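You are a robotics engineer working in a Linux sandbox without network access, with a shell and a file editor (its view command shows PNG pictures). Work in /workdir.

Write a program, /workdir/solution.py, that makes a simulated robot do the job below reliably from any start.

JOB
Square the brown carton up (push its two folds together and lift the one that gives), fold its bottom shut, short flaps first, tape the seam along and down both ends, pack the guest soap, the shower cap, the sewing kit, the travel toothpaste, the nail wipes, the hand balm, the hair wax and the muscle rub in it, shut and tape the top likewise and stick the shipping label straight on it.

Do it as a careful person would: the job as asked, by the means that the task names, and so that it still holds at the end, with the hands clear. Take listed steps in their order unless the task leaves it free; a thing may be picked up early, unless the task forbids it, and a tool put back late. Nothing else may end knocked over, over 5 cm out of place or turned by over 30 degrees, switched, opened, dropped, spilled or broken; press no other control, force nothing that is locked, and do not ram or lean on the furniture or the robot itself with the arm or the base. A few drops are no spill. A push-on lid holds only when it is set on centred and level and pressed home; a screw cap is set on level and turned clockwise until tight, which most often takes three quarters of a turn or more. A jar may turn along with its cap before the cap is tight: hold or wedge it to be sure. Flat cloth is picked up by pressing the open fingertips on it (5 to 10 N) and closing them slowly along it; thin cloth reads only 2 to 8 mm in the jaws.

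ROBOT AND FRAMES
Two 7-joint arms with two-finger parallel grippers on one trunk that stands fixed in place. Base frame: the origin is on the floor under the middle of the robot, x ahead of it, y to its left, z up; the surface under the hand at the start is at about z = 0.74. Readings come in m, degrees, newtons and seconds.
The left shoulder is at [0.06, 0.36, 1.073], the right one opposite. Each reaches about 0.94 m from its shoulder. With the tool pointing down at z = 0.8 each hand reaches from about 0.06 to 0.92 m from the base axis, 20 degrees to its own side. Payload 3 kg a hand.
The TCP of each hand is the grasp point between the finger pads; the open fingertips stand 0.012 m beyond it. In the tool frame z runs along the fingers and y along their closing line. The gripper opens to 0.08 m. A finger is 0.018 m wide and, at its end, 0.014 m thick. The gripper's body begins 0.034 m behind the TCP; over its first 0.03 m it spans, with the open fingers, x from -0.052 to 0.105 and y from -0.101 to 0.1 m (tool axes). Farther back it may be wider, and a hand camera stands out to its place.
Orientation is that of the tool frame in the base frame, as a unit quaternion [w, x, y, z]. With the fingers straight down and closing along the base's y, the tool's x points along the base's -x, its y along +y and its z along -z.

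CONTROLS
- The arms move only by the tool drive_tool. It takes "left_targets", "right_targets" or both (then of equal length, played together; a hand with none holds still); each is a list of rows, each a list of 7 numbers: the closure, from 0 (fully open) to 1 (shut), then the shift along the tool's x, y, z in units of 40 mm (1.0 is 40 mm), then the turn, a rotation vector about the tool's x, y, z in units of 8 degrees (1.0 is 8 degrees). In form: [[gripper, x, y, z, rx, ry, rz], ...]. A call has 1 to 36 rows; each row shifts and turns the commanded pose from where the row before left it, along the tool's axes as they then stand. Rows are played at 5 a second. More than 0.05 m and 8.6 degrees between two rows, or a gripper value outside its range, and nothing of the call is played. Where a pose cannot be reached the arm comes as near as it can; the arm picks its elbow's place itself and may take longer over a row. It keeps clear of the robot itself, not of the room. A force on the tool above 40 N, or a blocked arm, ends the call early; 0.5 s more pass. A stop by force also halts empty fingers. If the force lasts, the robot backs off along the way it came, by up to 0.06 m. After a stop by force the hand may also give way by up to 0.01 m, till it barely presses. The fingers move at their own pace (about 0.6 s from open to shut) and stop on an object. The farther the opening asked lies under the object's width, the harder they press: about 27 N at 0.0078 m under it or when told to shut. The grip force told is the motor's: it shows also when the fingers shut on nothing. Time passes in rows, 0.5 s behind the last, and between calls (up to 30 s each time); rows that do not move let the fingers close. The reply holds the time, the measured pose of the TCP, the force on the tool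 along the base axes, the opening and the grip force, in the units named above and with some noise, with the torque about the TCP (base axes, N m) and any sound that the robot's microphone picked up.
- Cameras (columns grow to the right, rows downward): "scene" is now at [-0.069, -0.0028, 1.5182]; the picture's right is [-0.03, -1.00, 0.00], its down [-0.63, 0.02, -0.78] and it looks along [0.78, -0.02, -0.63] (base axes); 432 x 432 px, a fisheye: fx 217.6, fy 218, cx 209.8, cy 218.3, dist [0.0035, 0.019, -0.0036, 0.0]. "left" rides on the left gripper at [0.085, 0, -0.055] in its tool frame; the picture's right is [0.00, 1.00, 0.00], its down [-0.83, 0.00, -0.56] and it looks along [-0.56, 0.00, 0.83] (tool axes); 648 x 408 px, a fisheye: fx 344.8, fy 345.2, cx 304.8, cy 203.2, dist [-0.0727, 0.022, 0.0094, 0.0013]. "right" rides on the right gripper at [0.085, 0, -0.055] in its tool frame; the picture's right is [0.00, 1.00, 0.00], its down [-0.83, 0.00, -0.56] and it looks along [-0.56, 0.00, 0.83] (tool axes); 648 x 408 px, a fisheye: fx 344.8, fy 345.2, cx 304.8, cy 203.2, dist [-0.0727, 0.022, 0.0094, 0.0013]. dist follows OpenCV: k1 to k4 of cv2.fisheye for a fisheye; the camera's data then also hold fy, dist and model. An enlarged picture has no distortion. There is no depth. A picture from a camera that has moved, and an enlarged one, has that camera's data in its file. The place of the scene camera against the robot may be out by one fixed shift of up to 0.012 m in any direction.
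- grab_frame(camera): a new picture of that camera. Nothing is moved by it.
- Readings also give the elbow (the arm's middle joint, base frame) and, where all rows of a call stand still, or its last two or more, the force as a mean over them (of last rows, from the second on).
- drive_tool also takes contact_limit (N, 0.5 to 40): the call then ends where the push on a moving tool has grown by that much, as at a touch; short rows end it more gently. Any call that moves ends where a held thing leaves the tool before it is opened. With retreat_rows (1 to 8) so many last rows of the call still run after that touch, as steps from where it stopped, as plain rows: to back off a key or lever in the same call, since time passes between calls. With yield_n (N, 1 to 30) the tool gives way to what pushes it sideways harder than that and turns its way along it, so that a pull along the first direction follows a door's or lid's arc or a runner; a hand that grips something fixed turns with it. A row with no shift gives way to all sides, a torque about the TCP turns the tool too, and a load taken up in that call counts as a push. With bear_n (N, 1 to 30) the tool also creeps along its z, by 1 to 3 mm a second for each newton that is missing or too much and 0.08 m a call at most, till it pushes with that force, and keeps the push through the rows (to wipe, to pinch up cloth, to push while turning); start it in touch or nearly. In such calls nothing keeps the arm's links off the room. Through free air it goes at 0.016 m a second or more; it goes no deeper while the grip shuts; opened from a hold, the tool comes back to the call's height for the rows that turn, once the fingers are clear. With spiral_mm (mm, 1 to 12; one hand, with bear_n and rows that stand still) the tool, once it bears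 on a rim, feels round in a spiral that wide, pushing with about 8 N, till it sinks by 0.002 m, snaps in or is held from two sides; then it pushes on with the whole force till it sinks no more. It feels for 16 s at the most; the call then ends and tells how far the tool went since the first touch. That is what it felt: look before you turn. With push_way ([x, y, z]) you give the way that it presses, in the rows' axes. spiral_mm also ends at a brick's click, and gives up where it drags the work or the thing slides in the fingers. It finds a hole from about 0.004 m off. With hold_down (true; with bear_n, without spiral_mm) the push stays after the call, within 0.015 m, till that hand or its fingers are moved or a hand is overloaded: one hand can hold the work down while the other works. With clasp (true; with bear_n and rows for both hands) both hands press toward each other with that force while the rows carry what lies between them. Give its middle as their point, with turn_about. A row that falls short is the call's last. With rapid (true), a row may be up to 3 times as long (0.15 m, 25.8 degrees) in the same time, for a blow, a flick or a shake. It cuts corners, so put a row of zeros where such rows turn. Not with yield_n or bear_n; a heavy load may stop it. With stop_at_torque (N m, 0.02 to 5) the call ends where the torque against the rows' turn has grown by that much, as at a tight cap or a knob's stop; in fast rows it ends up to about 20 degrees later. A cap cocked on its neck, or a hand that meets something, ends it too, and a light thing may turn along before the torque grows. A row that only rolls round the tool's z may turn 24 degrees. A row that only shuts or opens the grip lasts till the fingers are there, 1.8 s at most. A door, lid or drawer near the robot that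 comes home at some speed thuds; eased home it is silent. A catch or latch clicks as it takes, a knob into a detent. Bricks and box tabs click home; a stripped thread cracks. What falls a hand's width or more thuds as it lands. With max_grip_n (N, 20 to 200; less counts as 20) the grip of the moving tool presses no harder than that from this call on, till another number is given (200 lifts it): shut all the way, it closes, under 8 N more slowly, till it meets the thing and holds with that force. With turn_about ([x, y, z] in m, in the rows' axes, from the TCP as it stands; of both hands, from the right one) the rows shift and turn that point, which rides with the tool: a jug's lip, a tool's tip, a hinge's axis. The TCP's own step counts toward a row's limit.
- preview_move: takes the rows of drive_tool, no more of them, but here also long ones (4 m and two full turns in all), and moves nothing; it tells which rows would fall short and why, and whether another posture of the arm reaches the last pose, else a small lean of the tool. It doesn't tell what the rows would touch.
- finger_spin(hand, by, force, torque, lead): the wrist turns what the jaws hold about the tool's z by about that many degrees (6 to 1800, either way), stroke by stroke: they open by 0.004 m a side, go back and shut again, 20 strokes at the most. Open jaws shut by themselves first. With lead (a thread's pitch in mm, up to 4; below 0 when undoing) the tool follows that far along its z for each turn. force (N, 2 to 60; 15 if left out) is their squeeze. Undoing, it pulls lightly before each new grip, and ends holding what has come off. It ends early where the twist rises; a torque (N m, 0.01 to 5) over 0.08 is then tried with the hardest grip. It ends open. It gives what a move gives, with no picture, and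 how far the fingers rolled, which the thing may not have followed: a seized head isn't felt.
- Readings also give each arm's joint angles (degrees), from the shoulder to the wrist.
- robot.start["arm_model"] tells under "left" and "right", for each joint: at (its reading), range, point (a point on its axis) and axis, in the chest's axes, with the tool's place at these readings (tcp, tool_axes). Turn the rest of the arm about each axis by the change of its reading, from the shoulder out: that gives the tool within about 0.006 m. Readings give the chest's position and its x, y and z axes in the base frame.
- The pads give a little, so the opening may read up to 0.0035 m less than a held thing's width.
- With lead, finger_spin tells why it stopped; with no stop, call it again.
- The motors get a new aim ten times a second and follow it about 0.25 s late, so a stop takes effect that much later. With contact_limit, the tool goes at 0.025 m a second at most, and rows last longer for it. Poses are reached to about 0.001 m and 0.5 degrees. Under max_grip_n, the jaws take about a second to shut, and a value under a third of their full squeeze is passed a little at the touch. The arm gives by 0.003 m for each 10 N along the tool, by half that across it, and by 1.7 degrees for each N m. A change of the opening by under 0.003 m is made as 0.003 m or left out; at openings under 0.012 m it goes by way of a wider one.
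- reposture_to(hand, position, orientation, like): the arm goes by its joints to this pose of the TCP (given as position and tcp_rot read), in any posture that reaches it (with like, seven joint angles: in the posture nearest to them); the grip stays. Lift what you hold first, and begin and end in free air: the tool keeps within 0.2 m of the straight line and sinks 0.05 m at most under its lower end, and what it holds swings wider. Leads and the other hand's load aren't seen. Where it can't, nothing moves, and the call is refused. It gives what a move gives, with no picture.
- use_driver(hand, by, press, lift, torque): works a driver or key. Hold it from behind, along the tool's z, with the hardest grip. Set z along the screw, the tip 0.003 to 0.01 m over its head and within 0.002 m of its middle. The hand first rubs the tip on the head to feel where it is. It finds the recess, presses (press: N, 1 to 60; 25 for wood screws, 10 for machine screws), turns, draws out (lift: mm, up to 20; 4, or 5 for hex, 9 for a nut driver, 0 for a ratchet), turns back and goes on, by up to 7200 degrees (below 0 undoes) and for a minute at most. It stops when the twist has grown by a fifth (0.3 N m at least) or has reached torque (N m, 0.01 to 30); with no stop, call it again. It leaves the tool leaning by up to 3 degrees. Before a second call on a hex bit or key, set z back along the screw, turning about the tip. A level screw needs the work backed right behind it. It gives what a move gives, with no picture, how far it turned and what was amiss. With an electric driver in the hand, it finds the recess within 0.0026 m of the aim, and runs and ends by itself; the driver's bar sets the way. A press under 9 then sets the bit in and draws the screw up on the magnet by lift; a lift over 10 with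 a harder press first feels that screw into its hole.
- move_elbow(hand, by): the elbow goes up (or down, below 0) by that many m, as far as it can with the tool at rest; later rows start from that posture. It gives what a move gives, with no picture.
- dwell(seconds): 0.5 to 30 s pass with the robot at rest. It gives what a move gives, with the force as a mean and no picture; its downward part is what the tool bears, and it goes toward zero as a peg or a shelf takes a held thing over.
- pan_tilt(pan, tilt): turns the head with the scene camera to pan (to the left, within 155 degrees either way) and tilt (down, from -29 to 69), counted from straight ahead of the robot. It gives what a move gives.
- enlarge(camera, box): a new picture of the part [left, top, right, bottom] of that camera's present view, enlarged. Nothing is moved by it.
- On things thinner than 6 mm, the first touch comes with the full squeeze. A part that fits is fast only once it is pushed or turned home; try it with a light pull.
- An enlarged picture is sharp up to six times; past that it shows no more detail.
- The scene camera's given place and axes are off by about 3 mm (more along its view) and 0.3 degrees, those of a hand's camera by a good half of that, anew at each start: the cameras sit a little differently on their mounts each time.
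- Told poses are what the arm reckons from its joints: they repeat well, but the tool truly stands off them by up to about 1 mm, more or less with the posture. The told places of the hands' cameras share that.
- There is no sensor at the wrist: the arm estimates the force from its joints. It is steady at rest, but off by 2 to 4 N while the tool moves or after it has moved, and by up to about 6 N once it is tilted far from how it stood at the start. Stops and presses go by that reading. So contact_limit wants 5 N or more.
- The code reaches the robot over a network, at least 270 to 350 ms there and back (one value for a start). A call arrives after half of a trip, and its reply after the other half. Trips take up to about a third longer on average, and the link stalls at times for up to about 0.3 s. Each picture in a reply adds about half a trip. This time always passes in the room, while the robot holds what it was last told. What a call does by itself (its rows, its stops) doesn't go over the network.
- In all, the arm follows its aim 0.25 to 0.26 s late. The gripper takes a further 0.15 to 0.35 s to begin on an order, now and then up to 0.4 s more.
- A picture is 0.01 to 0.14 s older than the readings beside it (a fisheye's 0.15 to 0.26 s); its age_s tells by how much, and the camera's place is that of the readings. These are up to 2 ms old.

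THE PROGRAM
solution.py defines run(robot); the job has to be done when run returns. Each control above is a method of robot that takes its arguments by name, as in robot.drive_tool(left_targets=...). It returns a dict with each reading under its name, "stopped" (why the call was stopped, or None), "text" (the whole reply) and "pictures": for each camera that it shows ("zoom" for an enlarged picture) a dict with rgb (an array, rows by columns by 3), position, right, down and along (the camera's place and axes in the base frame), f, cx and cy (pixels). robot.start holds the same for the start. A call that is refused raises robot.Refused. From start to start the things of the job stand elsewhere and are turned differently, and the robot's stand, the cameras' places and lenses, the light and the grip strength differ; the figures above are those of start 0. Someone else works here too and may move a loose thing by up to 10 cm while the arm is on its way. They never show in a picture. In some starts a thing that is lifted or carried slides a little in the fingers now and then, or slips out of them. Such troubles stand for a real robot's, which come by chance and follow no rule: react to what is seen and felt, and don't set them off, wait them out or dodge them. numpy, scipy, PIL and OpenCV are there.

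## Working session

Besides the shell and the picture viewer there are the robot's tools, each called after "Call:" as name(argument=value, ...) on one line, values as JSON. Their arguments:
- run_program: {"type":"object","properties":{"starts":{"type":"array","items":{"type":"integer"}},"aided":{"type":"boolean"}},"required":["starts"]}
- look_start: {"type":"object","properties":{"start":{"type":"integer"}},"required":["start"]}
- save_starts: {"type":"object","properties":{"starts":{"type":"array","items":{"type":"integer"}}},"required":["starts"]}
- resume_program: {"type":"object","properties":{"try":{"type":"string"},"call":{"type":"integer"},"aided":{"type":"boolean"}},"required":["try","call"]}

Start 0 reads:
t: 0.0
left_position: [0.528, 0.2022, 1.0781]
left_tcp_rot: [0.0, 0.0, 1.0, 0.0]
left_force: [0.0, 0.0, 0.0]
left_ft_torque: [0.0, 0.0, 0.0]
left_width: 0.08
left_gripper_force: 0.1
left_joint angles: [13.4, -9.4, 5.1, 128.2, 0.9, 61.1, 17.9]
left_elbow: [0.0868, 0.3459, 1.3979]
right_position: [0.5893, -0.1986, 1.0719]
right_tcp_rot: [0.0, -0.001, 1.0, 0.0]
right_force: [0.0, 0.0, 0.0]
right_ft_torque: [0.0, 0.0, 0.0]
right_width: 0.08
right_gripper_force: 0.1
right_joint angles: [12.7, 1.0, 4.3, 117.2, -0.1, 61.8, 17.0]
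right_elbow: [0.144, -0.3351, 1.3878]
chest position: [0.0, 0.0002, 1.073]
chest axes: [[1.0, 0.0004, 0.0], [-0.0004, 1.0, 0.0], [0.0, 0.0, 1.0]]
head pan, tilt: [-1.7, 39.0]
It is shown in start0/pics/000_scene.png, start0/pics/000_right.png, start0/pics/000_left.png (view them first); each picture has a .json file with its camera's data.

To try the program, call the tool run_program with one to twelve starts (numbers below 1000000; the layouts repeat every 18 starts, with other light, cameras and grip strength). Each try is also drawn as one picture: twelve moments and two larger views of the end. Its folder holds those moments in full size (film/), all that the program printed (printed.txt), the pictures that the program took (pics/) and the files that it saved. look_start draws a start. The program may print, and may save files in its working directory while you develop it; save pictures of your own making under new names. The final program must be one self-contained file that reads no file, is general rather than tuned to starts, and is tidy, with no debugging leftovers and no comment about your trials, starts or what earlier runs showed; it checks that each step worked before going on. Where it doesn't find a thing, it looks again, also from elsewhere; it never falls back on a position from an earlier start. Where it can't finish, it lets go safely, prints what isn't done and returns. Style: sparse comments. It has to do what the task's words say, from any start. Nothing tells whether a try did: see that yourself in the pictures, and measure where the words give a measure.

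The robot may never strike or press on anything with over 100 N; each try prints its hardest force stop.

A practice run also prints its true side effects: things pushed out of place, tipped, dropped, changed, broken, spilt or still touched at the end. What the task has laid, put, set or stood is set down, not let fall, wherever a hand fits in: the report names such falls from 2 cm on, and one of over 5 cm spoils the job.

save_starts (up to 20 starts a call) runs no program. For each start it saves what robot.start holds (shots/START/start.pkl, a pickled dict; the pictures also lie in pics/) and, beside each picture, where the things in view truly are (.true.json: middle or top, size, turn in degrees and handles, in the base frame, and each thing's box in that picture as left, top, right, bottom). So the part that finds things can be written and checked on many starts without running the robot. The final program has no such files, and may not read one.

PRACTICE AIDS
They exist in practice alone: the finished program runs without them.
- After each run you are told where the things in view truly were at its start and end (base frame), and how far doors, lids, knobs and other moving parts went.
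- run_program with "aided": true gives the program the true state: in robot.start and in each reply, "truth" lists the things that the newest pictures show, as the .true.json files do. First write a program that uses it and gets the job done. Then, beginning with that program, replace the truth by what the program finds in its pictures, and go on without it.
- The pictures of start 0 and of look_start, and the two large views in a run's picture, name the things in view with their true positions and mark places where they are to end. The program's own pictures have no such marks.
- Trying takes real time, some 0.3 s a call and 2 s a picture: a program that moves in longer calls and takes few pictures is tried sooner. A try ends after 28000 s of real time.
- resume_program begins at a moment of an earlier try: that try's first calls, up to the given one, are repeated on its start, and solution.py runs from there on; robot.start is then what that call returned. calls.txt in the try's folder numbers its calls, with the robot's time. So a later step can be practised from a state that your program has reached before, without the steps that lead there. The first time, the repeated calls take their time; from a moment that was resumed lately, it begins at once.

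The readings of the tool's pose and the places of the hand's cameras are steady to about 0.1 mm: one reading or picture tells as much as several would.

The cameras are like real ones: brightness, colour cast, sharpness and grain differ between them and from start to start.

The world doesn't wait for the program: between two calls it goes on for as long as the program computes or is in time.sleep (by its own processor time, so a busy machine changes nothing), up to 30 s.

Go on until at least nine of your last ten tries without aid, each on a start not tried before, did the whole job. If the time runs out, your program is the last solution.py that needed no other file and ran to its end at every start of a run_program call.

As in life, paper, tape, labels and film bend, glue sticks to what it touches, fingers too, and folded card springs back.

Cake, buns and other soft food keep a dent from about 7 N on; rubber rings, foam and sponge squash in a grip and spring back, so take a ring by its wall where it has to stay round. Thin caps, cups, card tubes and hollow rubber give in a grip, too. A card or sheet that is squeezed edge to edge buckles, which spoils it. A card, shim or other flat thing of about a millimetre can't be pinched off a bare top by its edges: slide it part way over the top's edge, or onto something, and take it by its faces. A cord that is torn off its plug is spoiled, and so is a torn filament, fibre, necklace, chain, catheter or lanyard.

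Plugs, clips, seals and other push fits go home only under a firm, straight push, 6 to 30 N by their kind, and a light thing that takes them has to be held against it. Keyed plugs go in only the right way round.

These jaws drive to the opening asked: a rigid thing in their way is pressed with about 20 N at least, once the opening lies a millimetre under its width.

```bash
cd /workdir; ls -laR . | head -60; nproc; free -g; python3 --version
```

```text
.:
total 16
drwxr-xr-x  4 agent agent 4096 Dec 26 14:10 .
drwxr-xr-x 22 root  root  4096 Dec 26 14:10 ..
drwxr-xr-x  2 agent agent 4096 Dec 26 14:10 pics
drwxr-xr-x  3 agent agent 4096 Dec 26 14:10 start0

./pics:
total 8
drwxr-xr-x 2 agent agent 4096 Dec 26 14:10 .
drwxr-xr-x 4 agent agent 4096 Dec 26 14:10 ..

./start0:
total 12
drwxr-xr-x 3 agent agent 4096 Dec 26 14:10 .
drwxr-xr-x 4 agent agent 4096 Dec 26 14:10 ..
drwxr-xr-x 2 agent agent 4096 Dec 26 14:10 pics

./start0/pics:
total 1156
drwxr-xr-x 2 agent agent   4096 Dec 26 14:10 .
drwxr-xr-x 3 agent agent   4096 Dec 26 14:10 ..
-rw-r--r-- 1 agent agent    267 Jan  1  1970 000_left.json
-rw-r--r-- 1 agent agent 404228 Jan  1  1970 000_left.png
-rw-r--r-- 1 agent agent    271 Jan  1  1970 000_right.json
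-rw-r--r-- 1 agent agent 443637 Jan  1  1970 000_right.png
-rw-r--r-- 1 agent agent    270 Jan  1  1970 000_scene.json
-rw-r--r-- 1 agent agent 309197 Jan  1  1970 000_scene.png
2
               total        used        free      shared  buff/cache   available
Mem:               3           0           3           0           0           3
Swap:              0           0           0
Python 3.13.15
```

View /workdir/start0/pics/000_scene.png

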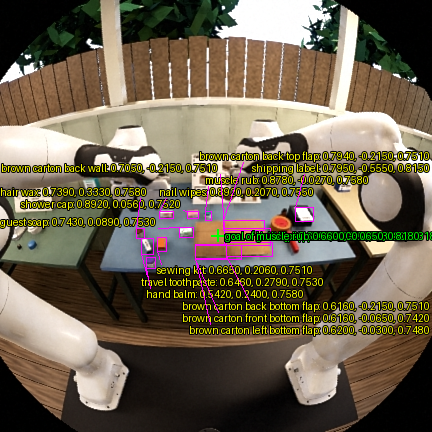

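View /workdir/start0/pics/000_right.png

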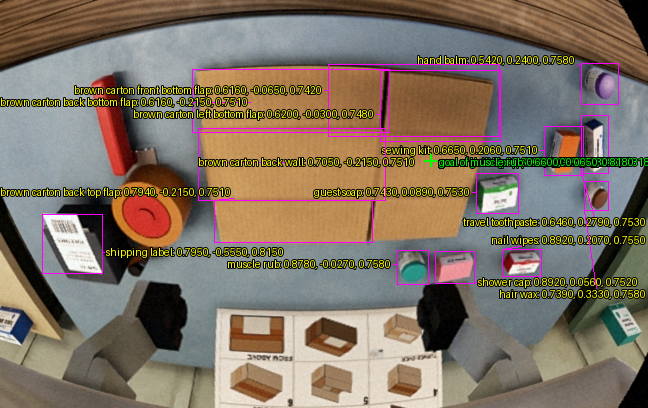

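View /workdir/start0/pics/000_left.png

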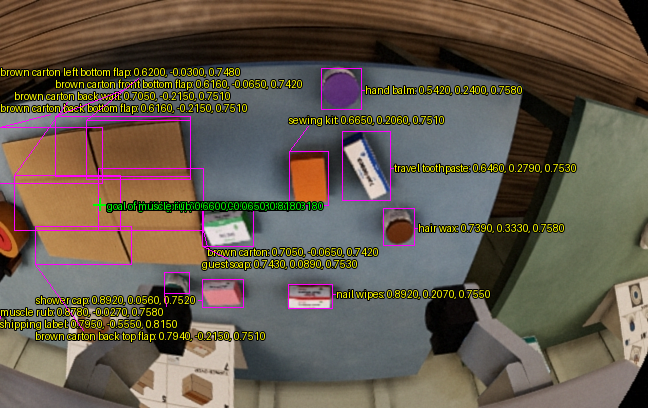

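Call:
save_starts(starts=[0,1,2,3,4,5,6,7,8,9,10,11,12,13,14,15,16,17])

```text
shots/0: start.pkl, pics/000_scene.true.json, pics/000_right.true.json, pics/000_left.true.json
shots/1: start.pkl, pics/000_scene.true.json, pics/000_right.true.json, pics/000_left.true.json
shots/2: start.pkl, pics/000_scene.true.json, pics/000_right.true.json, pics/000_left.true.json
shots/3: start.pkl, pics/000_scene.true.json, pics/000_right.true.json, pics/000_left.true.json
shots/4: start.pkl, pics/000_scene.true.json, pics/000_right.true.json, pics/000_left.true.json
shots/5: start.pkl, pics/000_scene.true.json, pics/000_right.true.json, pics/000_left.true.json
shots/6: start.pkl, pics/000_scene.true.json, pics/000_right.true.json, pics/000_left.true.json
shots/7: start.pkl, pics/000_scene.true.json, pics/000_right.true.json, pics/000_left.true.json
shots/8: start.pkl, pics/000_scene.true.json, pics/000_right.true.json, pics/000_left.true.json
shots/9: start.pkl, pics/000_scene.true.json, pics/000_right.true.json, pics/000_left.true.json
shots/10: start.pkl, pics/000_scene.true.json, pics/000_right.true.json, pics/000_left.true.json
shots/11: start.pkl, pics/000_scene.true.json, pics/000_right.true.json, pics/000_left.true.json
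shots/12: start.pkl, pics/000_scene.true.json, pics/000_right.true.json, pics/000_left.true.json
shots/13: start.pkl, pics/000_scene.true.json, pics/000_right.true.json, pics/000_left.true.json
shots/14: start.pkl, pics/000_scene.true.json, pics/000_right.true.json, pics/000_left.true.json
shots/15: start.pkl, pics/000_scene.true.json, pics/000_right.true.json, pics/000_left.true.json
shots/16: start.pkl, pics/000_scene.true.json, pics/000_right.true.json, pics/000_left.true.json
shots/17: start.pkl, pics/000_scene.true.json, pics/000_right.true.json, pics/000_left.true.json
```

```bash
cd /workdir; cat start0/pics/*.json; pip list 2>/dev/null
```

```text
{"position": [0.4427, 0.2032, 1.132], "right": [-0.0009, 1.0, 0.0002], "down": [0.827, 0.0006, 0.5622], "along": [0.5622, 0.0007, -0.827], "f": 344.8, "cx": 304.8, "cy": 203.2, "fy": 345.2, "dist": [-0.0727, 0.022, 0.0094, 0.0013], "model": "fisheye", "age_s": 0.219}{"position": [0.5039, -0.1988, 1.1268], "right": [-0.0011, 1.0, -0.0001], "down": [0.8273, 0.001, 0.5617], "along": [0.5617, 0.0006, -0.8273], "f": 344.8, "cx": 304.8, "cy": 203.2, "fy": 345.2, "dist": [-0.0727, 0.022, 0.0094, 0.0013], "model": "fisheye", "age_s": 0.215}{"position": [-0.069, -0.0028, 1.5182], "right": [-0.029, -0.9996, 0.0], "down": [-0.6294, 0.0183, -0.7769], "along": [0.7766, -0.0225, -0.6296], "f": 217.6, "cx": 209.8, "cy": 218.3, "fy": 218.0, "dist": [0.0035, 0.019, -0.0036, 0.0], "model": "fisheye", "age_s": 0.18}
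```

```bash
cd /workdir; ls -R shots/0; cat shots/0/pics/000_right.true.json; echo; cat shots/0/pics/000_scene.true.json | head -100; python3 -c "
import pickle
d=pickle.load(open('shots/0/start.pkl','rb'))
for k,v in d.items():
    if k=='pictures':
        for c,p in v.items(): print(c,{a:(b if a!='rgb' else b.shape) for a,b in p.items()})
    else: print(k,v)
"; python3 -c "import numpy, scipy, cv2, PIL; print(numpy.__version__, scipy.__version__, cv2.__version__, PIL.__version__)"; python3 -c "import matplotlib"; python3 -c "import mujoco"
```

```text
shots/0:
pics
start.pkl

shots/0/pics:
000_left.json
000_left.png
000_left.true.json
000_right.json
000_right.png
000_right.true.json
000_scene.json
000_scene.png
000_scene.true.json
{"time_s": 0.0, "things": [{"name": "brown carton", "centre": [0.705, -0.065, 0.742], "size": [0.22, 0.101, 0.004], "yaw": -90.0, "tilt": 0, "foot_top_z": [0.74, 0.743]}, {"name": "guest soap", "centre": [0.743, 0.089, 0.753], "size": [0.062, 0.042, 0.026], "yaw": -78.0, "tilt": 0, "foot_top_z": [0.74, 0.766], "box": [476, 173, 518, 213]}, {"name": "brown carton inside", "top": [0.66, -0.065, 0.818], "size": [0.208, 0.138], "yaw": -90.0}, {"name": "shower cap", "centre": [0.892, 0.056, 0.752], "size": [0.06, 0.04, 0.024], "yaw": -82.0, "tilt": 0, "foot_top_z": [0.74, 0.764], "box": [435, 251, 474, 283]}, {"name": "sewing kit", "centre": [0.665, 0.206, 0.751], "size": [0.064, 0.042, 0.022], "yaw": -174.0, "tilt": 0, "foot_top_z": [0.74, 0.762], "box": [544, 126, 583, 175]}, {"name": "travel toothpaste", "centre": [0.646, 0.279, 0.753], "size": [0.084, 0.028, 0.026], "yaw": -151.0, "tilt": 0, "foot_top_z": [0.74, 0.766], "box": [581, 115, 608, 173]}, {"name": "nail wipes", "centre": [0.892, 0.207, 0.755], "size": [0.07, 0.03, 0.03], "yaw":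 -92.0, "tilt": 0, "foot_top_z": [0.74, 0.77], "box": [502, 249, 541, 276]}, {"name": "hand balm", "centre": [0.542, 0.24, 0.758], "size": [0.04, 0.04, 0.036], "yaw": 175.0, "tilt": 0, "foot_top_z": [0.74, 0.776], "box": [581, 63, 618, 104]}, {"name": "hair wax", "centre": [0.739, 0.333, 0.758], "size": [0.04, 0.04, 0.036], "yaw": 73.0, "tilt": 0, "foot_top_z": [0.74, 0.776], "box": [584, 181, 608, 210]}, {"name": "muscle rub", "centre": [0.878, -0.027, 0.758], "size": [0.04, 0.04, 0.036], "yaw": 172.0, "tilt": 0, "foot_top_z": [0.74, 0.776], "box": [397, 250, 428, 284]}, {"name": "shipping label", "centre": [0.795, -0.555, 0.815], "size": [0.076, 0.114, 0.0], "yaw": -90.0, "tilt": 0, "foot_top_z": [0.814, 0.816], "box": [42, 214, 102, 273]}, {"name": "brown carton back bottom flap", "centre": [0.616, -0.215, 0.751], "handles": [[0.586, -0.25, 0.751]], "moves": "turns", "axis": [0.0, -1.0, 0.0], "pivot": [0.654, -0.215, 0.751], "now": 0.0, "shut_open": [90.0, 0.0], "box": [192, 69, 389, 132]}, {"name": "brown carton back wall", "centre": [0.705, -0.215, 0.751], "moves": "turns", "axis": [-1.0, 0.0, 0.0], "pivot": [0.705, -0.325, 0.749], "now": 178.0, "shut_open": [90.0, 0.0], "box": [198, 128, 385, 200]}, {"name": "brown carton front bottom flap", "centre": [0.616, -0.065, 0.742], "handles": [[0.586, -0.029, 0.742]], "moves": "turns", "axis": [0.0, 1.0, 0.0], "pivot": [0.654, -0.065, 0.742], "now": 0.0, "shut_open": [90.0, 0.0], "box": [328, 64, 499, 136]}, {"name": "brown carton left bottom flap", "centre": [0.62, -0.03, 0.748], "handles": [[0.59, -0.054, 0.749]], "moves": "turns", "axis": [0.0, -1.0, 0.03], "pivot": [0.658, -0.03, 0.748], "now": 0.0, "shut_open": [90.0, 0.0], "box": [380, 70, 500, 141]}, {"name": "brown carton back top flap", "centre": [0.794, -0.215,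 0.751], "handles": [[0.824, -0.215, 0.751]], "moves": "turns", "axis": [0.0, 1.0, 0.0], "pivot": [0.756, -0.215, 0.751], "now": 0.0, "shut_open": [90.0, 0.0], "box": [214, 200, 372, 242]}]}
{"time_s": 0.0, "things": [{"name": "brown carton", "centre": [0.705, -0.065, 0.742], "size": [0.22, 0.101, 0.004], "yaw": -90.0, "tilt": 0, "foot_top_z": [0.74, 0.743]}, {"name": "guest soap", "centre": [0.743, 0.089, 0.753], "size": [0.062, 0.042, 0.026], "yaw": -78.0, "tilt": 0, "foot_top_z": [0.74, 0.766], "box": [179, 227, 193, 237]}, {"name": "brown carton inside", "top": [0.66, -0.065, 0.818], "size": [0.208, 0.138], "yaw": -90.0}, {"name": "shower cap", "centre": [0.892, 0.056, 0.752], "size": [0.06, 0.04, 0.024], "yaw": -82.0, "tilt": 0, "foot_top_z": [0.74, 0.764], "box": [187, 211, 198, 218]}, {"name": "sewing kit", "centre": [0.665, 0.206, 0.751], "size": [0.064, 0.042, 0.022], "yaw": -174.0, "tilt": 0, "foot_top_z": [0.74, 0.762], "box": [157, 237, 166, 251]}, {"name": "travel toothpaste", "centre": [0.646, 0.279, 0.753], "size": [0.084, 0.028, 0.026], "yaw": -151.0, "tilt": 0, "foot_top_z": [0.74, 0.766], "box": [141, 238, 153, 254]}, {"name": "nail wipes", "centre": [0.892, 0.207, 0.755], "size": [0.07, 0.03, 0.03], "yaw": -92.0, "tilt": 0, "foot_top_z": [0.74, 0.77], "box": [159, 211, 173, 218]}, {"name": "hand balm", "centre": [0.542, 0.24, 0.758], "size": [0.04, 0.04, 0.036], "yaw": 175.0, "tilt": 0, "foot_top_z": [0.74, 0.776], "box": [146, 257, 155, 268]}, {"name": "hair wax", "centre": [0.739, 0.333, 0.758], "size": [0.04, 0.04, 0.036], "yaw": 73.0, "tilt": 0, "foot_top_z": [0.74, 0.776], "box": [136, 228, 144, 238]}, {"name": "muscle rub", "centre": [0.878, -0.027, 0.758], "size": [0.04, 0.04, 0.036], "yaw": 172.0, "tilt": 0, "foot_top_z": [0.74, 0.776], "box":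 [205, 211, 211, 220]}, {"name": "shipping label", "centre": [0.795, -0.555, 0.815], "size": [0.076, 0.114, 0.0], "yaw": -90.0, "tilt": 0, "foot_top_z": [0.814, 0.816], "box": [295, 207, 313, 221]}, {"name": "brown carton back bottom flap", "centre": [0.616, -0.215, 0.751], "handles": [[0.586, -0.25, 0.751]], "moves": "turns", "axis": [0.0, -1.0, 0.0], "pivot": [0.654, -0.215, 0.751], "now": 0.0, "shut_open": [90.0, 0.0], "box": [226, 242, 272, 256]}, {"name": "brown carton back wall", "centre": [0.705, -0.215, 0.751], "moves": "turns", "axis": [-1.0, 0.0, 0.0], "pivot": [0.705, -0.325, 0.749], "now": 178.0, "shut_open": [90.0, 0.0], "box": [224, 228, 270, 245]}, {"name": "brown carton front bottom flap", "centre": [0.616, -0.065, 0.742], "handles": [[0.586, -0.029, 0.742]], "moves": "turns", "axis": [0.0, 1.0, 0.0], "pivot": [0.654, -0.065, 0.742], "now": 0.0, "shut_open": [90.0, 0.0], "box": [195, 245, 241, 259]}, {"name": "brown carton left bottom flap", "centre": [0.62, -0.03, 0.748], "handles": [[0.59, -0.054, 0.749]], "moves": "turns", "axis": [0.0, -1.0, 0.03], "pivot": [0.658, -0.03, 0.748], "now": 0.0, "shut_open": [90.0, 0.0], "box": [195, 244, 226, 258]}, {"name": "brown carton back top flap", "centre": [0.794, -0.215, 0.751], "handles": [[0.824, -0.215, 0.751]], "moves": "turns", "axis": [0.0, 1.0, 0.0], "pivot": [0.756, -0.215, 0.751], "now": 0.0, "shut_open": [90.0, 0.0], "box": [223, 220, 264, 230]}]}stopped None
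text t: 0.0
left_position: [0.528, 0.2022, 1.0781]
left_tcp_rot: [0.0, 0.0, 1.0, 0.0]
left_force: [0.0, 0.0, 0.0]
left_ft_torque: [0.0, 0.0, 0.0]
left_width: 0.08
left_gripper_force: 0.1
left_joint angles: [13.4, -9.4, 5.1, 128.2, 0.9, 61.1, 17.9]
left_elbow: [0.0868, 0.3459, 1.3979]
right_position: [0.5893, -0.1986, 1.0719]
right_tcp_rot: [0.0, -0.001, 1.0, 0.0]
right_force: [0.0, 0.0, 0.0]
right_ft_torque: [0.0, 0.0, 0.0]
right_width: 0.08
right_gripper_force: 0.1
right_joint angles: [12.7, 1.0, 4.3, 117.2, -0.1, 61.8, 17.0]
right_elbow: [0.144, -0.3351, 1.3878]
chest position: [0.0, 0.0002, 1.073]
chest axes: [[1.0, 0.0004, 0.0], [-0.0004, 1.0, 0.0], [0.0, 0.0, 1.0]]
head pan, tilt: [-1.7, 39.0]
t 0.0
left_position [0.528, 0.2022, 1.0781]
left_tcp_rot [0.0, 0.0, 1.0, 0.0]
left_force [0.0, 0.0, 0.0]
left_ft_torque [0.0, 0.0, 0.0]
left_width 0.08
left_gripper_force 0.1
left_joint angles [13.4, -9.4, 5.1, 128.2, 0.9, 61.1, 17.9]
left_elbow [0.0868, 0.3459, 1.3979]
right_position [0.5893, -0.1986, 1.0719]
right_tcp_rot [0.0, -0.001, 1.0, 0.0]
right_force [0.0, 0.0, 0.0]
right_ft_torque [0.0, 0.0, 0.0]
right_width 0.08
right_gripper_force 0.1
right_joint angles [12.7, 1.0, 4.3, 117.2, -0.1, 61.8, 17.0]
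right_elbow [0.144, -0.3351, 1.3878]
chest position [0.0, 0.0002, 1.073]
chest axes [[1.0, 0.0004, 0.0], [-0.0004, 1.0, 0.0], [0.0, 0.0, 1.0]]
head pan, tilt [-1.7, 39.0]
scene {'position': array([-0.069 , -0.0028,  1.5182]), 'right': array([-0.029 , -0.9996,  0.    ]), 'down': array([-0.6294,  0.0183, -0.7769]), 'along': array([ 0.7766, -0.0225, -0.6296]), 'f': 217.6, 'cx': 209.8, 'cy': 218.3, 'fy': 218.0, 'dist': array([ 0.0035,  0.019 , -0.0036,  0.    ]), 'model': 'fisheye', 'age_s': 0.18, 'rgb': (432, 432, 3)}
right {'position': array([ 0.5039, -0.1988,  1.1268]), 'right': array([-1.1e-03,  1.0e+00, -1.0e-04]), 'down': array([0.8273, 0.001 , 0.5617]), 'along': array([ 5.617e-01,  6.000e-04, -8.273e-01]), 'f': 344.8, 'cx': 304.8, 'cy': 203.2, 'fy': 345.2, 'dist': array([-0.0727,  0.022 ,  0.0094,  0.0013]), 'model': 'fisheye', 'age_s': 0.215, 'rgb': (408, 648, 3)}
left {'position': array([0.4427, 0.2032, 1.132 ]), 'right': array([-9.e-04,  1.e+00,  2.e-04]), 'down': array([8.270e-01, 6.000e-04, 5.622e-01]), 'along': array([ 5.622e-01,  7.000e-04, -8.270e-01]), 'f': 344.8, 'cx': 304.8, 'cy': 203.2, 'fy': 345.2, 'dist': array([-0.0727,  0.022 ,  0.0094,  0.0013]), 'model': 'fisheye', 'age_s': 0.219, 'rgb': (408, 648, 3)}
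arm_model {'left': {'at': [13.38, -9.39, 5.06, 128.23, 0.93, 61.11, 17.93], 'range': [[-164.0, 164.0], [-99.0, 99.0], [-164.0, 164.0], [6.0, 174.0], [-164.0, 164.0], [-33.0, 179.0], [-209.0, 119.0]], 'point': [[0.06, 0.36, 0.0], [0.06, 0.36, 0.0], [0.0099, 0.3719, 0.3118], [0.087, 0.3461, 0.3252], [0.4445, 0.2291, 0.212], [0.4445, 0.2291, 0.212], [0.5282, 0.202, 0.105]], 'axis': [[0.0, 0.0, -1.0], [0.2315, 0.9728, 0.0], [0.1587, -0.0378, -0.9866], [0.3152, 0.9489, 0.0144], [-0.8332, 0.2694, 0.4829], [0.3077, 0.9515, 0.0001], [-0.0002, 0.0, 1.0]], 'slides': [False, False, False, False, False, False, False], 'tcp': [0.5282, 0.202, 0.005], 'tool_axes': [[-1.0, -0.0001, -0.0002], [-0.0001, 1.0, 0.0], [0.0002, 0.0, -1.0]]}, 'right': {'at': [12.67, 0.99, 4.3, 117.19, -0.09, 61.83, 16.98], 'range': [[-164.0, 164.0], [-99.0, 99.0], [-164.0, 164.0], [6.0, 174.0], [-164.0, 164.0], [-33.0, 179.0], [-209.0, 119.0]], 'point': [[0.06, -0.36, 0.0], [0.06, -0.36, 0.0], [0.0653, -0.3588, 0.316], [0.1442, -0.3347, 0.3145], [0.5052, -0.2244, 0.2059], [0.5052, -0.2244, 0.2059], [0.5893, -0.1987, 0.0989]], 'axis': [[0.0, 0.0, 1.0], [-0.2194, 0.9756, 0.0], [0.0168, 0.0038, 0.9999], [-0.2919, 0.9565, 0.0013], [0.8429, 0.2579, -0.4722], [-0.2926, 0.9562, -0.0001], [-0.0002, -0.0001, -1.0]], 'slides': [False, False, False, False, False, False, False], 'tcp': [0.5893, -0.1987, -0.0011], 'tool_axes': [[-1.0, -0.0007, 0.0002], [-0.0007, 1.0, -0.0001], [-0.0002, -0.0001, -1.0]]}}
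2.3.5 1.16.1 4.12.0 12.3.0Traceback (most recent call last):
  File "<string>", line 1, in <module>
    import matplotlib
ModuleNotFoundError: No module named 'matplotlib'
```

```bash
cd /workdir; python3 - <<'E'
import json
for s in range(18):
    names={}
    for c in ('scene','right','left'):
        for t in json.load(open(f'shots/{s}/pics/000_{c}.true.json'))['things']:
            names[t['name']]=t
    print('START',s)
    for n,t in names.items():
        if 'flap' in n or 'wall' in n: continue
        print('   ',n,t.get('centre',t.get('top')),t.get('size'),t.get('yaw'))
E
```

```text
START 0
    brown carton [0.705, -0.065, 0.742] [0.22, 0.101, 0.004] -90.0
    guest soap [0.743, 0.089, 0.753] [0.062, 0.042, 0.026] -78.0
    brown carton inside [0.66, -0.065, 0.818] [0.208, 0.138] -90.0
    shower cap [0.892, 0.056, 0.752] [0.06, 0.04, 0.024] -82.0
    sewing kit [0.665, 0.206, 0.751] [0.064, 0.042, 0.022] -174.0
    travel toothpaste [0.646, 0.279, 0.753] [0.084, 0.028, 0.026] -151.0
    nail wipes [0.892, 0.207, 0.755] [0.07, 0.03, 0.03] -92.0
    hand balm [0.542, 0.24, 0.758] [0.04, 0.04, 0.036] 175.0
    hair wax [0.739, 0.333, 0.758] [0.04, 0.04, 0.036] 73.0
    muscle rub [0.878, -0.027, 0.758] [0.04, 0.04, 0.036] 172.0
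    shipping label [0.795, -0.555, 0.815] [0.076, 0.114, 0.0] -90.0
START 1
    brown carton [0.693, -0.145, 0.742] [0.22, 0.101, 0.004] -102.0
    guest soap [0.783, 0.245, 0.753] [0.062, 0.042, 0.026] 73.0
    brown carton inside [0.649, -0.136, 0.818] [0.208, 0.138] -102.0
    shower cap [0.918, 0.187, 0.752] [0.06, 0.04, 0.024] 21.0
    sewing kit [0.901, -0.077, 0.751] [0.064, 0.042, 0.022] 90.0
    travel toothpaste [0.854, 0.038, 0.753] [0.084, 0.028, 0.026] -40.0
    nail wipes [0.757, 0.091, 0.755] [0.07, 0.03, 0.03] 106.0
    hand balm [0.657, 0.27, 0.758] [0.04, 0.04, 0.036] 173.0
    hair wax [0.552, 0.036, 0.758] [0.04, 0.04, 0.036] -171.0
    muscle rub [0.639, 0.138, 0.758] [0.04, 0.04, 0.036] 149.0
    shipping label [0.772, -0.654, 0.815] [0.076, 0.114, 0.0] -67.0
START 2
    brown carton [0.685, -0.014, 0.742] [0.22, 0.101, 0.004] -102.0
    guest soap [0.647, 0.246, 0.753] [0.062, 0.042, 0.026] -34.0
    brown carton inside [0.641, -0.005, 0.818] [0.208, 0.138] -102.0
    shower cap [0.902, 0.102, 0.752] [0.06, 0.04, 0.024] -12.0
    sewing kit [0.846, -0.164, 0.751] [0.064, 0.042, 0.022] -95.0
    travel toothpaste [0.589, 0.381, 0.753] [0.084, 0.028, 0.026] -54.0
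    nail wipes [0.843, 0.24, 0.755] [0.07, 0.03, 0.03] 135.0
    hand balm [0.568, 0.293, 0.758] [0.04, 0.04, 0.036] -8.0
    hair wax [0.806, 0.32, 0.758] [0.04, 0.04, 0.036] -136.0
    muscle rub [0.78, 0.158, 0.758] [0.04, 0.04, 0.036] -116.0
    shipping label [0.769, -0.518, 0.815] [0.076, 0.114, 0.0] -89.0
START 3
    brown carton [0.677, 0.0, 0.742] [0.22, 0.101, 0.004] -95.0
    guest soap [0.606, 0.204, 0.753] [0.062, 0.042, 0.026] -115.0
    brown carton inside [0.632, 0.004, 0.818] [0.208, 0.138] -95.0
    shower cap [0.878, 0.073, 0.752] [0.06, 0.04, 0.024] 58.0
    sewing kit [0.884, -0.041, 0.751] [0.064, 0.042, 0.022] 152.0
    travel toothpaste [0.682, 0.38, 0.753] [0.084, 0.028, 0.026] 39.0
    nail wipes [0.826, 0.204, 0.755] [0.07, 0.03, 0.03] 12.0
    hand balm [0.681, 0.159, 0.758] [0.04, 0.04, 0.036] -55.0
    hair wax [0.571, 0.343, 0.758] [0.04, 0.04, 0.036] -143.0
    muscle rub [0.697, 0.24, 0.758] [0.04, 0.04, 0.036] -102.0
    shipping label [0.795, -0.505, 0.815] [0.076, 0.114, 0.0] -90.0
START 4
    brown carton [0.678, -0.005, 0.742] [0.22, 0.101, 0.004] -96.0
    guest soap [0.598, 0.349, 0.753] [0.062, 0.042, 0.026] 179.0
    brown carton inside [0.634, -0.001, 0.818] [0.208, 0.138] -96.0
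    shower cap [0.771, 0.268, 0.752] [0.06, 0.04, 0.024] 121.0
    sewing kit [0.685, 0.265, 0.751] [0.064, 0.042, 0.022] -14.0
    travel toothpaste [0.907, 0.254, 0.753] [0.084, 0.028, 0.026] -163.0
    nail wipes [0.796, 0.408, 0.755] [0.07, 0.03, 0.03] -31.0
    hand balm [0.681, 0.367, 0.758] [0.04, 0.04, 0.036] -87.0
    hair wax [0.638, 0.168, 0.758] [0.04, 0.04, 0.036] 169.0
    muscle rub [0.581, 0.252, 0.758] [0.04, 0.04, 0.036] 140.0
    shipping label [0.903, -0.519, 0.815] [0.076, 0.114, 0.0] -80.0
START 5
    brown carton [0.666, -0.025, 0.742] [0.22, 0.101, 0.004] -94.0
    guest soap [0.62, 0.146, 0.753] [0.062, 0.042, 0.026] -153.0
    brown carton inside [0.621, -0.023, 0.818] [0.208, 0.138] -94.0
    shower cap [0.879, 0.028, 0.752] [0.06, 0.04, 0.024] 168.0
    sewing kit [0.717, 0.188, 0.751] [0.064, 0.042, 0.022] 98.0
    travel toothpaste [0.721, 0.119, 0.753] [0.084, 0.028, 0.026] -10.0
    nail wipes [0.57, 0.363, 0.755] [0.07, 0.03, 0.03] 115.0
    hand balm [0.898, 0.29, 0.758] [0.04, 0.04, 0.036] 18.0
    hair wax [0.753, 0.379, 0.758] [0.04, 0.04, 0.036] 2.0
    muscle rub [0.835, 0.356, 0.758] [0.04, 0.04, 0.036] -54.0
    shipping label [0.795, -0.505, 0.815] [0.076, 0.114, 0.0] -90.0
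START 6
    brown carton [0.705, -0.015, 0.742] [0.22, 0.101, 0.004] -90.0
    guest soap [0.579, 0.194, 0.753] [0.062, 0.042, 0.026] 109.0
    brown carton inside [0.66, -0.015, 0.818] [0.208, 0.138] -90.0
    shower cap [0.849, 0.311, 0.752] [0.06, 0.04, 0.024] 38.0
    sewing kit [0.658, 0.178, 0.751] [0.064, 0.042, 0.022] -14.0
    travel toothpaste [0.903, 0.216, 0.753] [0.084, 0.028, 0.026] -35.0
    nail wipes [0.61, 0.378, 0.755] [0.07, 0.03, 0.03] -102.0
    hand balm [0.677, 0.325, 0.758] [0.04, 0.04, 0.036] -25.0
    hair wax [0.812, 0.131, 0.758] [0.04, 0.04, 0.036] 23.0
    muscle rub [0.905, 0.102, 0.758] [0.04, 0.04, 0.036] -172.0
    shipping label [0.795, -0.505, 0.815] [0.076, 0.114, 0.0] -90.0
START 7
    brown carton [0.705, -0.015, 0.742] [0.22, 0.101, 0.004] -90.0
    guest soap [0.62, 0.294, 0.753] [0.062, 0.042, 0.026] 109.0
    brown carton inside [0.66, -0.015, 0.818] [0.208, 0.138] -90.0
    shower cap [0.891, 0.089, 0.752] [0.06, 0.04, 0.024] -66.0
    sewing kit [0.884, 0.362, 0.751] [0.064, 0.042, 0.022] 147.0
    travel toothpaste [0.689, 0.187, 0.753] [0.084, 0.028, 0.026] -134.0
    nail wipes [0.874, -0.019, 0.755] [0.07, 0.03, 0.03] 129.0
    hand balm [0.778, 0.28, 0.758] [0.04, 0.04, 0.036] 148.0
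    hair wax [0.75, 0.361, 0.758] [0.04, 0.04, 0.036] 42.0
    muscle rub [0.652, 0.387, 0.758] [0.04, 0.04, 0.036] 1.0
    shipping label [0.795, -0.505, 0.815] [0.076, 0.114, 0.0] -90.0
START 8
    brown carton [0.705, 0.035, 0.742] [0.22, 0.101, 0.004] -90.0
    guest soap [0.718, 0.224, 0.753] [0.062, 0.042, 0.026] 69.0
    brown carton inside [0.66, 0.035, 0.818] [0.208, 0.138] -90.0
    shower cap [0.894, 0.11, 0.752] [0.06, 0.04, 0.024] 107.0
    sewing kit [0.876, 0.272, 0.751] [0.064, 0.042, 0.022] -83.0
    travel toothpaste [0.878, -0.061, 0.753] [0.084, 0.028, 0.026] -78.0
    nail wipes [0.809, 0.408, 0.755] [0.07, 0.03, 0.03] -143.0
    hand balm [0.583, 0.211, 0.758] [0.04, 0.04, 0.036] 81.0
    hair wax [0.7, 0.392, 0.758] [0.04, 0.04, 0.036] -112.0
    muscle rub [0.767, 0.293, 0.758] [0.04, 0.04, 0.036] 92.0
    shipping label [0.795, -0.455, 0.815] [0.076, 0.114, 0.0] -90.0
    red tape gun [0.719, -0.321, 0.769] [0.307, 0.125, 0.058] 2.0
START 9
    brown carton [0.662, -0.097, 0.742] [0.22, 0.101, 0.004] -88.0
    guest soap [0.664, 0.181, 0.753] [0.062, 0.042, 0.026] 67.0
    brown carton inside [0.618, -0.098, 0.818] [0.208, 0.138] -88.0
    shower cap [0.902, 0.108, 0.752] [0.06, 0.04, 0.024] -117.0
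    sewing kit [0.803, 0.184, 0.751] [0.064, 0.042, 0.022] 103.0
    travel toothpaste [0.9, -0.106, 0.753] [0.084, 0.028, 0.026] -114.0
    nail wipes [0.911, 0.29, 0.755] [0.07, 0.03, 0.03] -86.0
    hand balm [0.7, 0.359, 0.758] [0.04, 0.04, 0.036] 55.0
    hair wax [0.818, 0.363, 0.758] [0.04, 0.04, 0.036] -167.0
    muscle rub [0.821, 0.074, 0.758] [0.04, 0.04, 0.036] 64.0
    shipping label [0.9, -0.568, 0.815] [0.076, 0.114, 0.0] -89.0
START 10
    brown carton [0.705, -0.115, 0.742] [0.22, 0.101, 0.004] -90.0
    guest soap [0.772, 0.288, 0.753] [0.062, 0.042, 0.026] 7.0
    brown carton inside [0.66, -0.115, 0.818] [0.208, 0.138] -90.0
    shower cap [0.892, 0.075, 0.752] [0.06, 0.04, 0.024] -93.0
    sewing kit [0.586, 0.092, 0.751] [0.064, 0.042, 0.022] -154.0
    travel toothpaste [0.907, -0.103, 0.753] [0.084, 0.028, 0.026] -160.0
    nail wipes [0.87, 0.25, 0.755] [0.07, 0.03, 0.03] 73.0
    hand balm [0.779, 0.082, 0.758] [0.04, 0.04, 0.036] 146.0
    hair wax [0.657, 0.24, 0.758] [0.04, 0.04, 0.036] 6.0
    muscle rub [0.705, 0.156, 0.758] [0.04, 0.04, 0.036] -5.0
    shipping label [0.795, -0.605, 0.815] [0.076, 0.114, 0.0] -90.0
START 11
    guest soap [0.709, 0.207, 0.753] [0.062, 0.042, 0.026] -132.0
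    brown carton inside [0.701, 0.004, 0.818] [0.208, 0.138] -103.0
    shower cap [0.838, 0.376, 0.752] [0.06, 0.04, 0.024] 165.0
    sewing kit [0.912, 0.141, 0.751] [0.064, 0.042, 0.022] 93.0
    travel toothpaste [0.835, 0.264, 0.753] [0.084, 0.028, 0.026] -81.0
    nail wipes [0.72, 0.31, 0.755] [0.07, 0.03, 0.03] 109.0
    hand balm [0.7, 0.397, 0.758] [0.04, 0.04, 0.036] -166.0
    hair wax [0.705, 0.469, 0.758] [0.04, 0.04, 0.036] 1.0
    muscle rub [0.912, 0.379, 0.758] [0.04, 0.04, 0.036] -77.0
    shipping label [0.84, -0.482, 0.815] [0.076, 0.114, 0.0] -96.0
START 12
    brown carton [0.64, -0.073, 0.742] [0.22, 0.101, 0.004] -94.0
    guest soap [0.648, 0.216, 0.753] [0.062, 0.042, 0.026] -2.0
    brown carton inside [0.596, -0.07, 0.818] [0.208, 0.138] -94.0
    shower cap [0.897, 0.128, 0.752] [0.06, 0.04, 0.024] 154.0
    sewing kit [0.893, -0.097, 0.751] [0.064, 0.042, 0.022] 88.0
    travel toothpaste [0.648, 0.115, 0.753] [0.084, 0.028, 0.026] 86.0
    nail wipes [0.753, 0.323, 0.755] [0.07, 0.03, 0.03] 68.0
    hand balm [0.582, 0.327, 0.758] [0.04, 0.04, 0.036] 46.0
    hair wax [0.722, 0.121, 0.758] [0.04, 0.04, 0.036] 116.0
    muscle rub [0.577, 0.146, 0.758] [0.04, 0.04, 0.036] 149.0
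    shipping label [0.904, -0.571, 0.815] [0.076, 0.114, 0.0] -95.0
START 13
    brown carton [0.672, -0.016, 0.742] [0.22, 0.101, 0.004] -73.0
    guest soap [0.849, 0.225, 0.753] [0.062, 0.042, 0.026] 156.0
    brown carton inside [0.629, -0.029, 0.818] [0.208, 0.138] -73.0
    shower cap [0.693, 0.198, 0.752] [0.06, 0.04, 0.024] 118.0
    sewing kit [0.907, -0.118, 0.751] [0.064, 0.042, 0.022] 103.0
    travel toothpaste [0.842, 0.075, 0.753] [0.084, 0.028, 0.026] 1.0
    nail wipes [0.945, 0.362, 0.755] [0.07, 0.03, 0.03] -87.0
    hand balm [0.609, 0.327, 0.758] [0.04, 0.04, 0.036] -157.0
    hair wax [0.786, 0.331, 0.758] [0.04, 0.04, 0.036] 55.0
    muscle rub [0.589, 0.177, 0.758] [0.04, 0.04, 0.036] 53.0
    shipping label [0.835, -0.527, 0.815] [0.076, 0.114, 0.0] -102.0
    red tape gun [0.709, -0.359, 0.769] [0.307, 0.125, 0.058] 3.0
START 14
    brown carton [0.662, -0.034, 0.742] [0.22, 0.101, 0.004] -84.0
    guest soap [0.663, 0.153, 0.753] [0.062, 0.042, 0.026] -131.0
    brown carton inside [0.618, -0.038, 0.818] [0.208, 0.138] -84.0
    shower cap [0.609, 0.262, 0.752] [0.06, 0.04, 0.024] 168.0
    sewing kit [0.708, 0.286, 0.751] [0.064, 0.042, 0.022] -170.0
    travel toothpaste [0.856, 0.126, 0.753] [0.084, 0.028, 0.026] -102.0
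    nail wipes [0.943, 0.252, 0.755] [0.07, 0.03, 0.03] 122.0
    hand balm [0.762, 0.188, 0.758] [0.04, 0.04, 0.036] 153.0
    hair wax [0.854, 0.035, 0.758] [0.04, 0.04, 0.036] -90.0
    muscle rub [0.829, 0.349, 0.758] [0.04, 0.04, 0.036] 151.0
    shipping label [0.677, -0.53, 0.815] [0.076, 0.114, 0.0] -75.0
START 15
    brown carton [0.705, -0.065, 0.742] [0.22, 0.101, 0.004] -90.0
    guest soap [0.602, 0.321, 0.753] [0.062, 0.042, 0.026] 15.0
    brown carton inside [0.66, -0.065, 0.818] [0.208, 0.138] -90.0
    shower cap [0.634, 0.139, 0.752] [0.06, 0.04, 0.024] -28.0
    sewing kit [0.875, 0.023, 0.751] [0.064, 0.042, 0.022] -6.0
    travel toothpaste [0.794, 0.102, 0.753] [0.084, 0.028, 0.026] 138.0
    nail wipes [0.844, 0.279, 0.755] [0.07, 0.03, 0.03] -67.0
    hand balm [0.752, 0.306, 0.758] [0.04, 0.04, 0.036] 24.0
    hair wax [0.703, 0.209, 0.758] [0.04, 0.04, 0.036] -179.0
    muscle rub [0.685, 0.286, 0.758] [0.04, 0.04, 0.036] 72.0
    shipping label [0.795, -0.555, 0.815] [0.076, 0.114, 0.0] -90.0
START 16
    guest soap [0.645, 0.223, 0.753] [0.062, 0.042, 0.026] 150.0
    brown carton inside [0.699, 0.029, 0.818] [0.208, 0.138] -102.0
    shower cap [0.775, 0.304, 0.752] [0.06, 0.04, 0.024] -80.0
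    sewing kit [0.918, 0.145, 0.751] [0.064, 0.042, 0.022] 151.0
    travel toothpaste [0.931, 0.242, 0.753] [0.084, 0.028, 0.026] -27.0
    nail wipes [0.762, 0.397, 0.755] [0.07, 0.03, 0.03] -150.0
    hand balm [0.746, 0.201, 0.758] [0.04, 0.04, 0.036] 65.0
    hair wax [0.557, 0.266, 0.758] [0.04, 0.04, 0.036] 78.0
    muscle rub [0.641, 0.392, 0.758] [0.04, 0.04, 0.036] -45.0
    shipping label [0.698, -0.535, 0.815] [0.076, 0.114, 0.0] -98.0
    red tape gun [0.709, -0.387, 0.769] [0.307, 0.125, 0.058] 1.0
START 17
    brown carton [0.705, 0.035, 0.742] [0.22, 0.101, 0.004] -90.0
    guest soap [0.786, 0.293, 0.753] [0.062, 0.042, 0.026] 46.0
    brown carton inside [0.66, 0.035, 0.818] [0.208, 0.138] -90.0
    shower cap [0.806, 0.185, 0.752] [0.06, 0.04, 0.024] -95.0
    sewing kit [0.642, 0.292, 0.751] [0.064, 0.042, 0.022] -176.0
    travel toothpaste [0.894, 0.299, 0.753] [0.084, 0.028, 0.026] -99.0
    nail wipes [0.886, 0.202, 0.755] [0.07, 0.03, 0.03] 52.0
    hand balm [0.763, 0.405, 0.758] [0.04, 0.04, 0.036] -5.0
    hair wax [0.552, 0.387, 0.758] [0.04, 0.04, 0.036] 160.0
    muscle rub [0.693, 0.42, 0.758] [0.04, 0.04, 0.036] 9.0
    shipping label [0.795, -0.455, 0.815] [0.076, 0.114, 0.0] -90.0
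```

```bash
cd /workdir; python3 - <<'E'
from PIL import Image
for c,(w,h) in (('scene',(432,432)),('right',(648,408)),('left',(648,408))):
    n=4 if c=='scene' else 3
    rows=(18+n-1)//n
    im=Image.new('RGB',(w*n,h*rows))
    for s in range(18):
        im.paste(Image.open(f'shots/{s}/pics/000_{c}.png'),((s%n)*w,(s//n)*h))
    im.save(f'/tmp/m_{c}.png')
E
```

```text
(no output)
```

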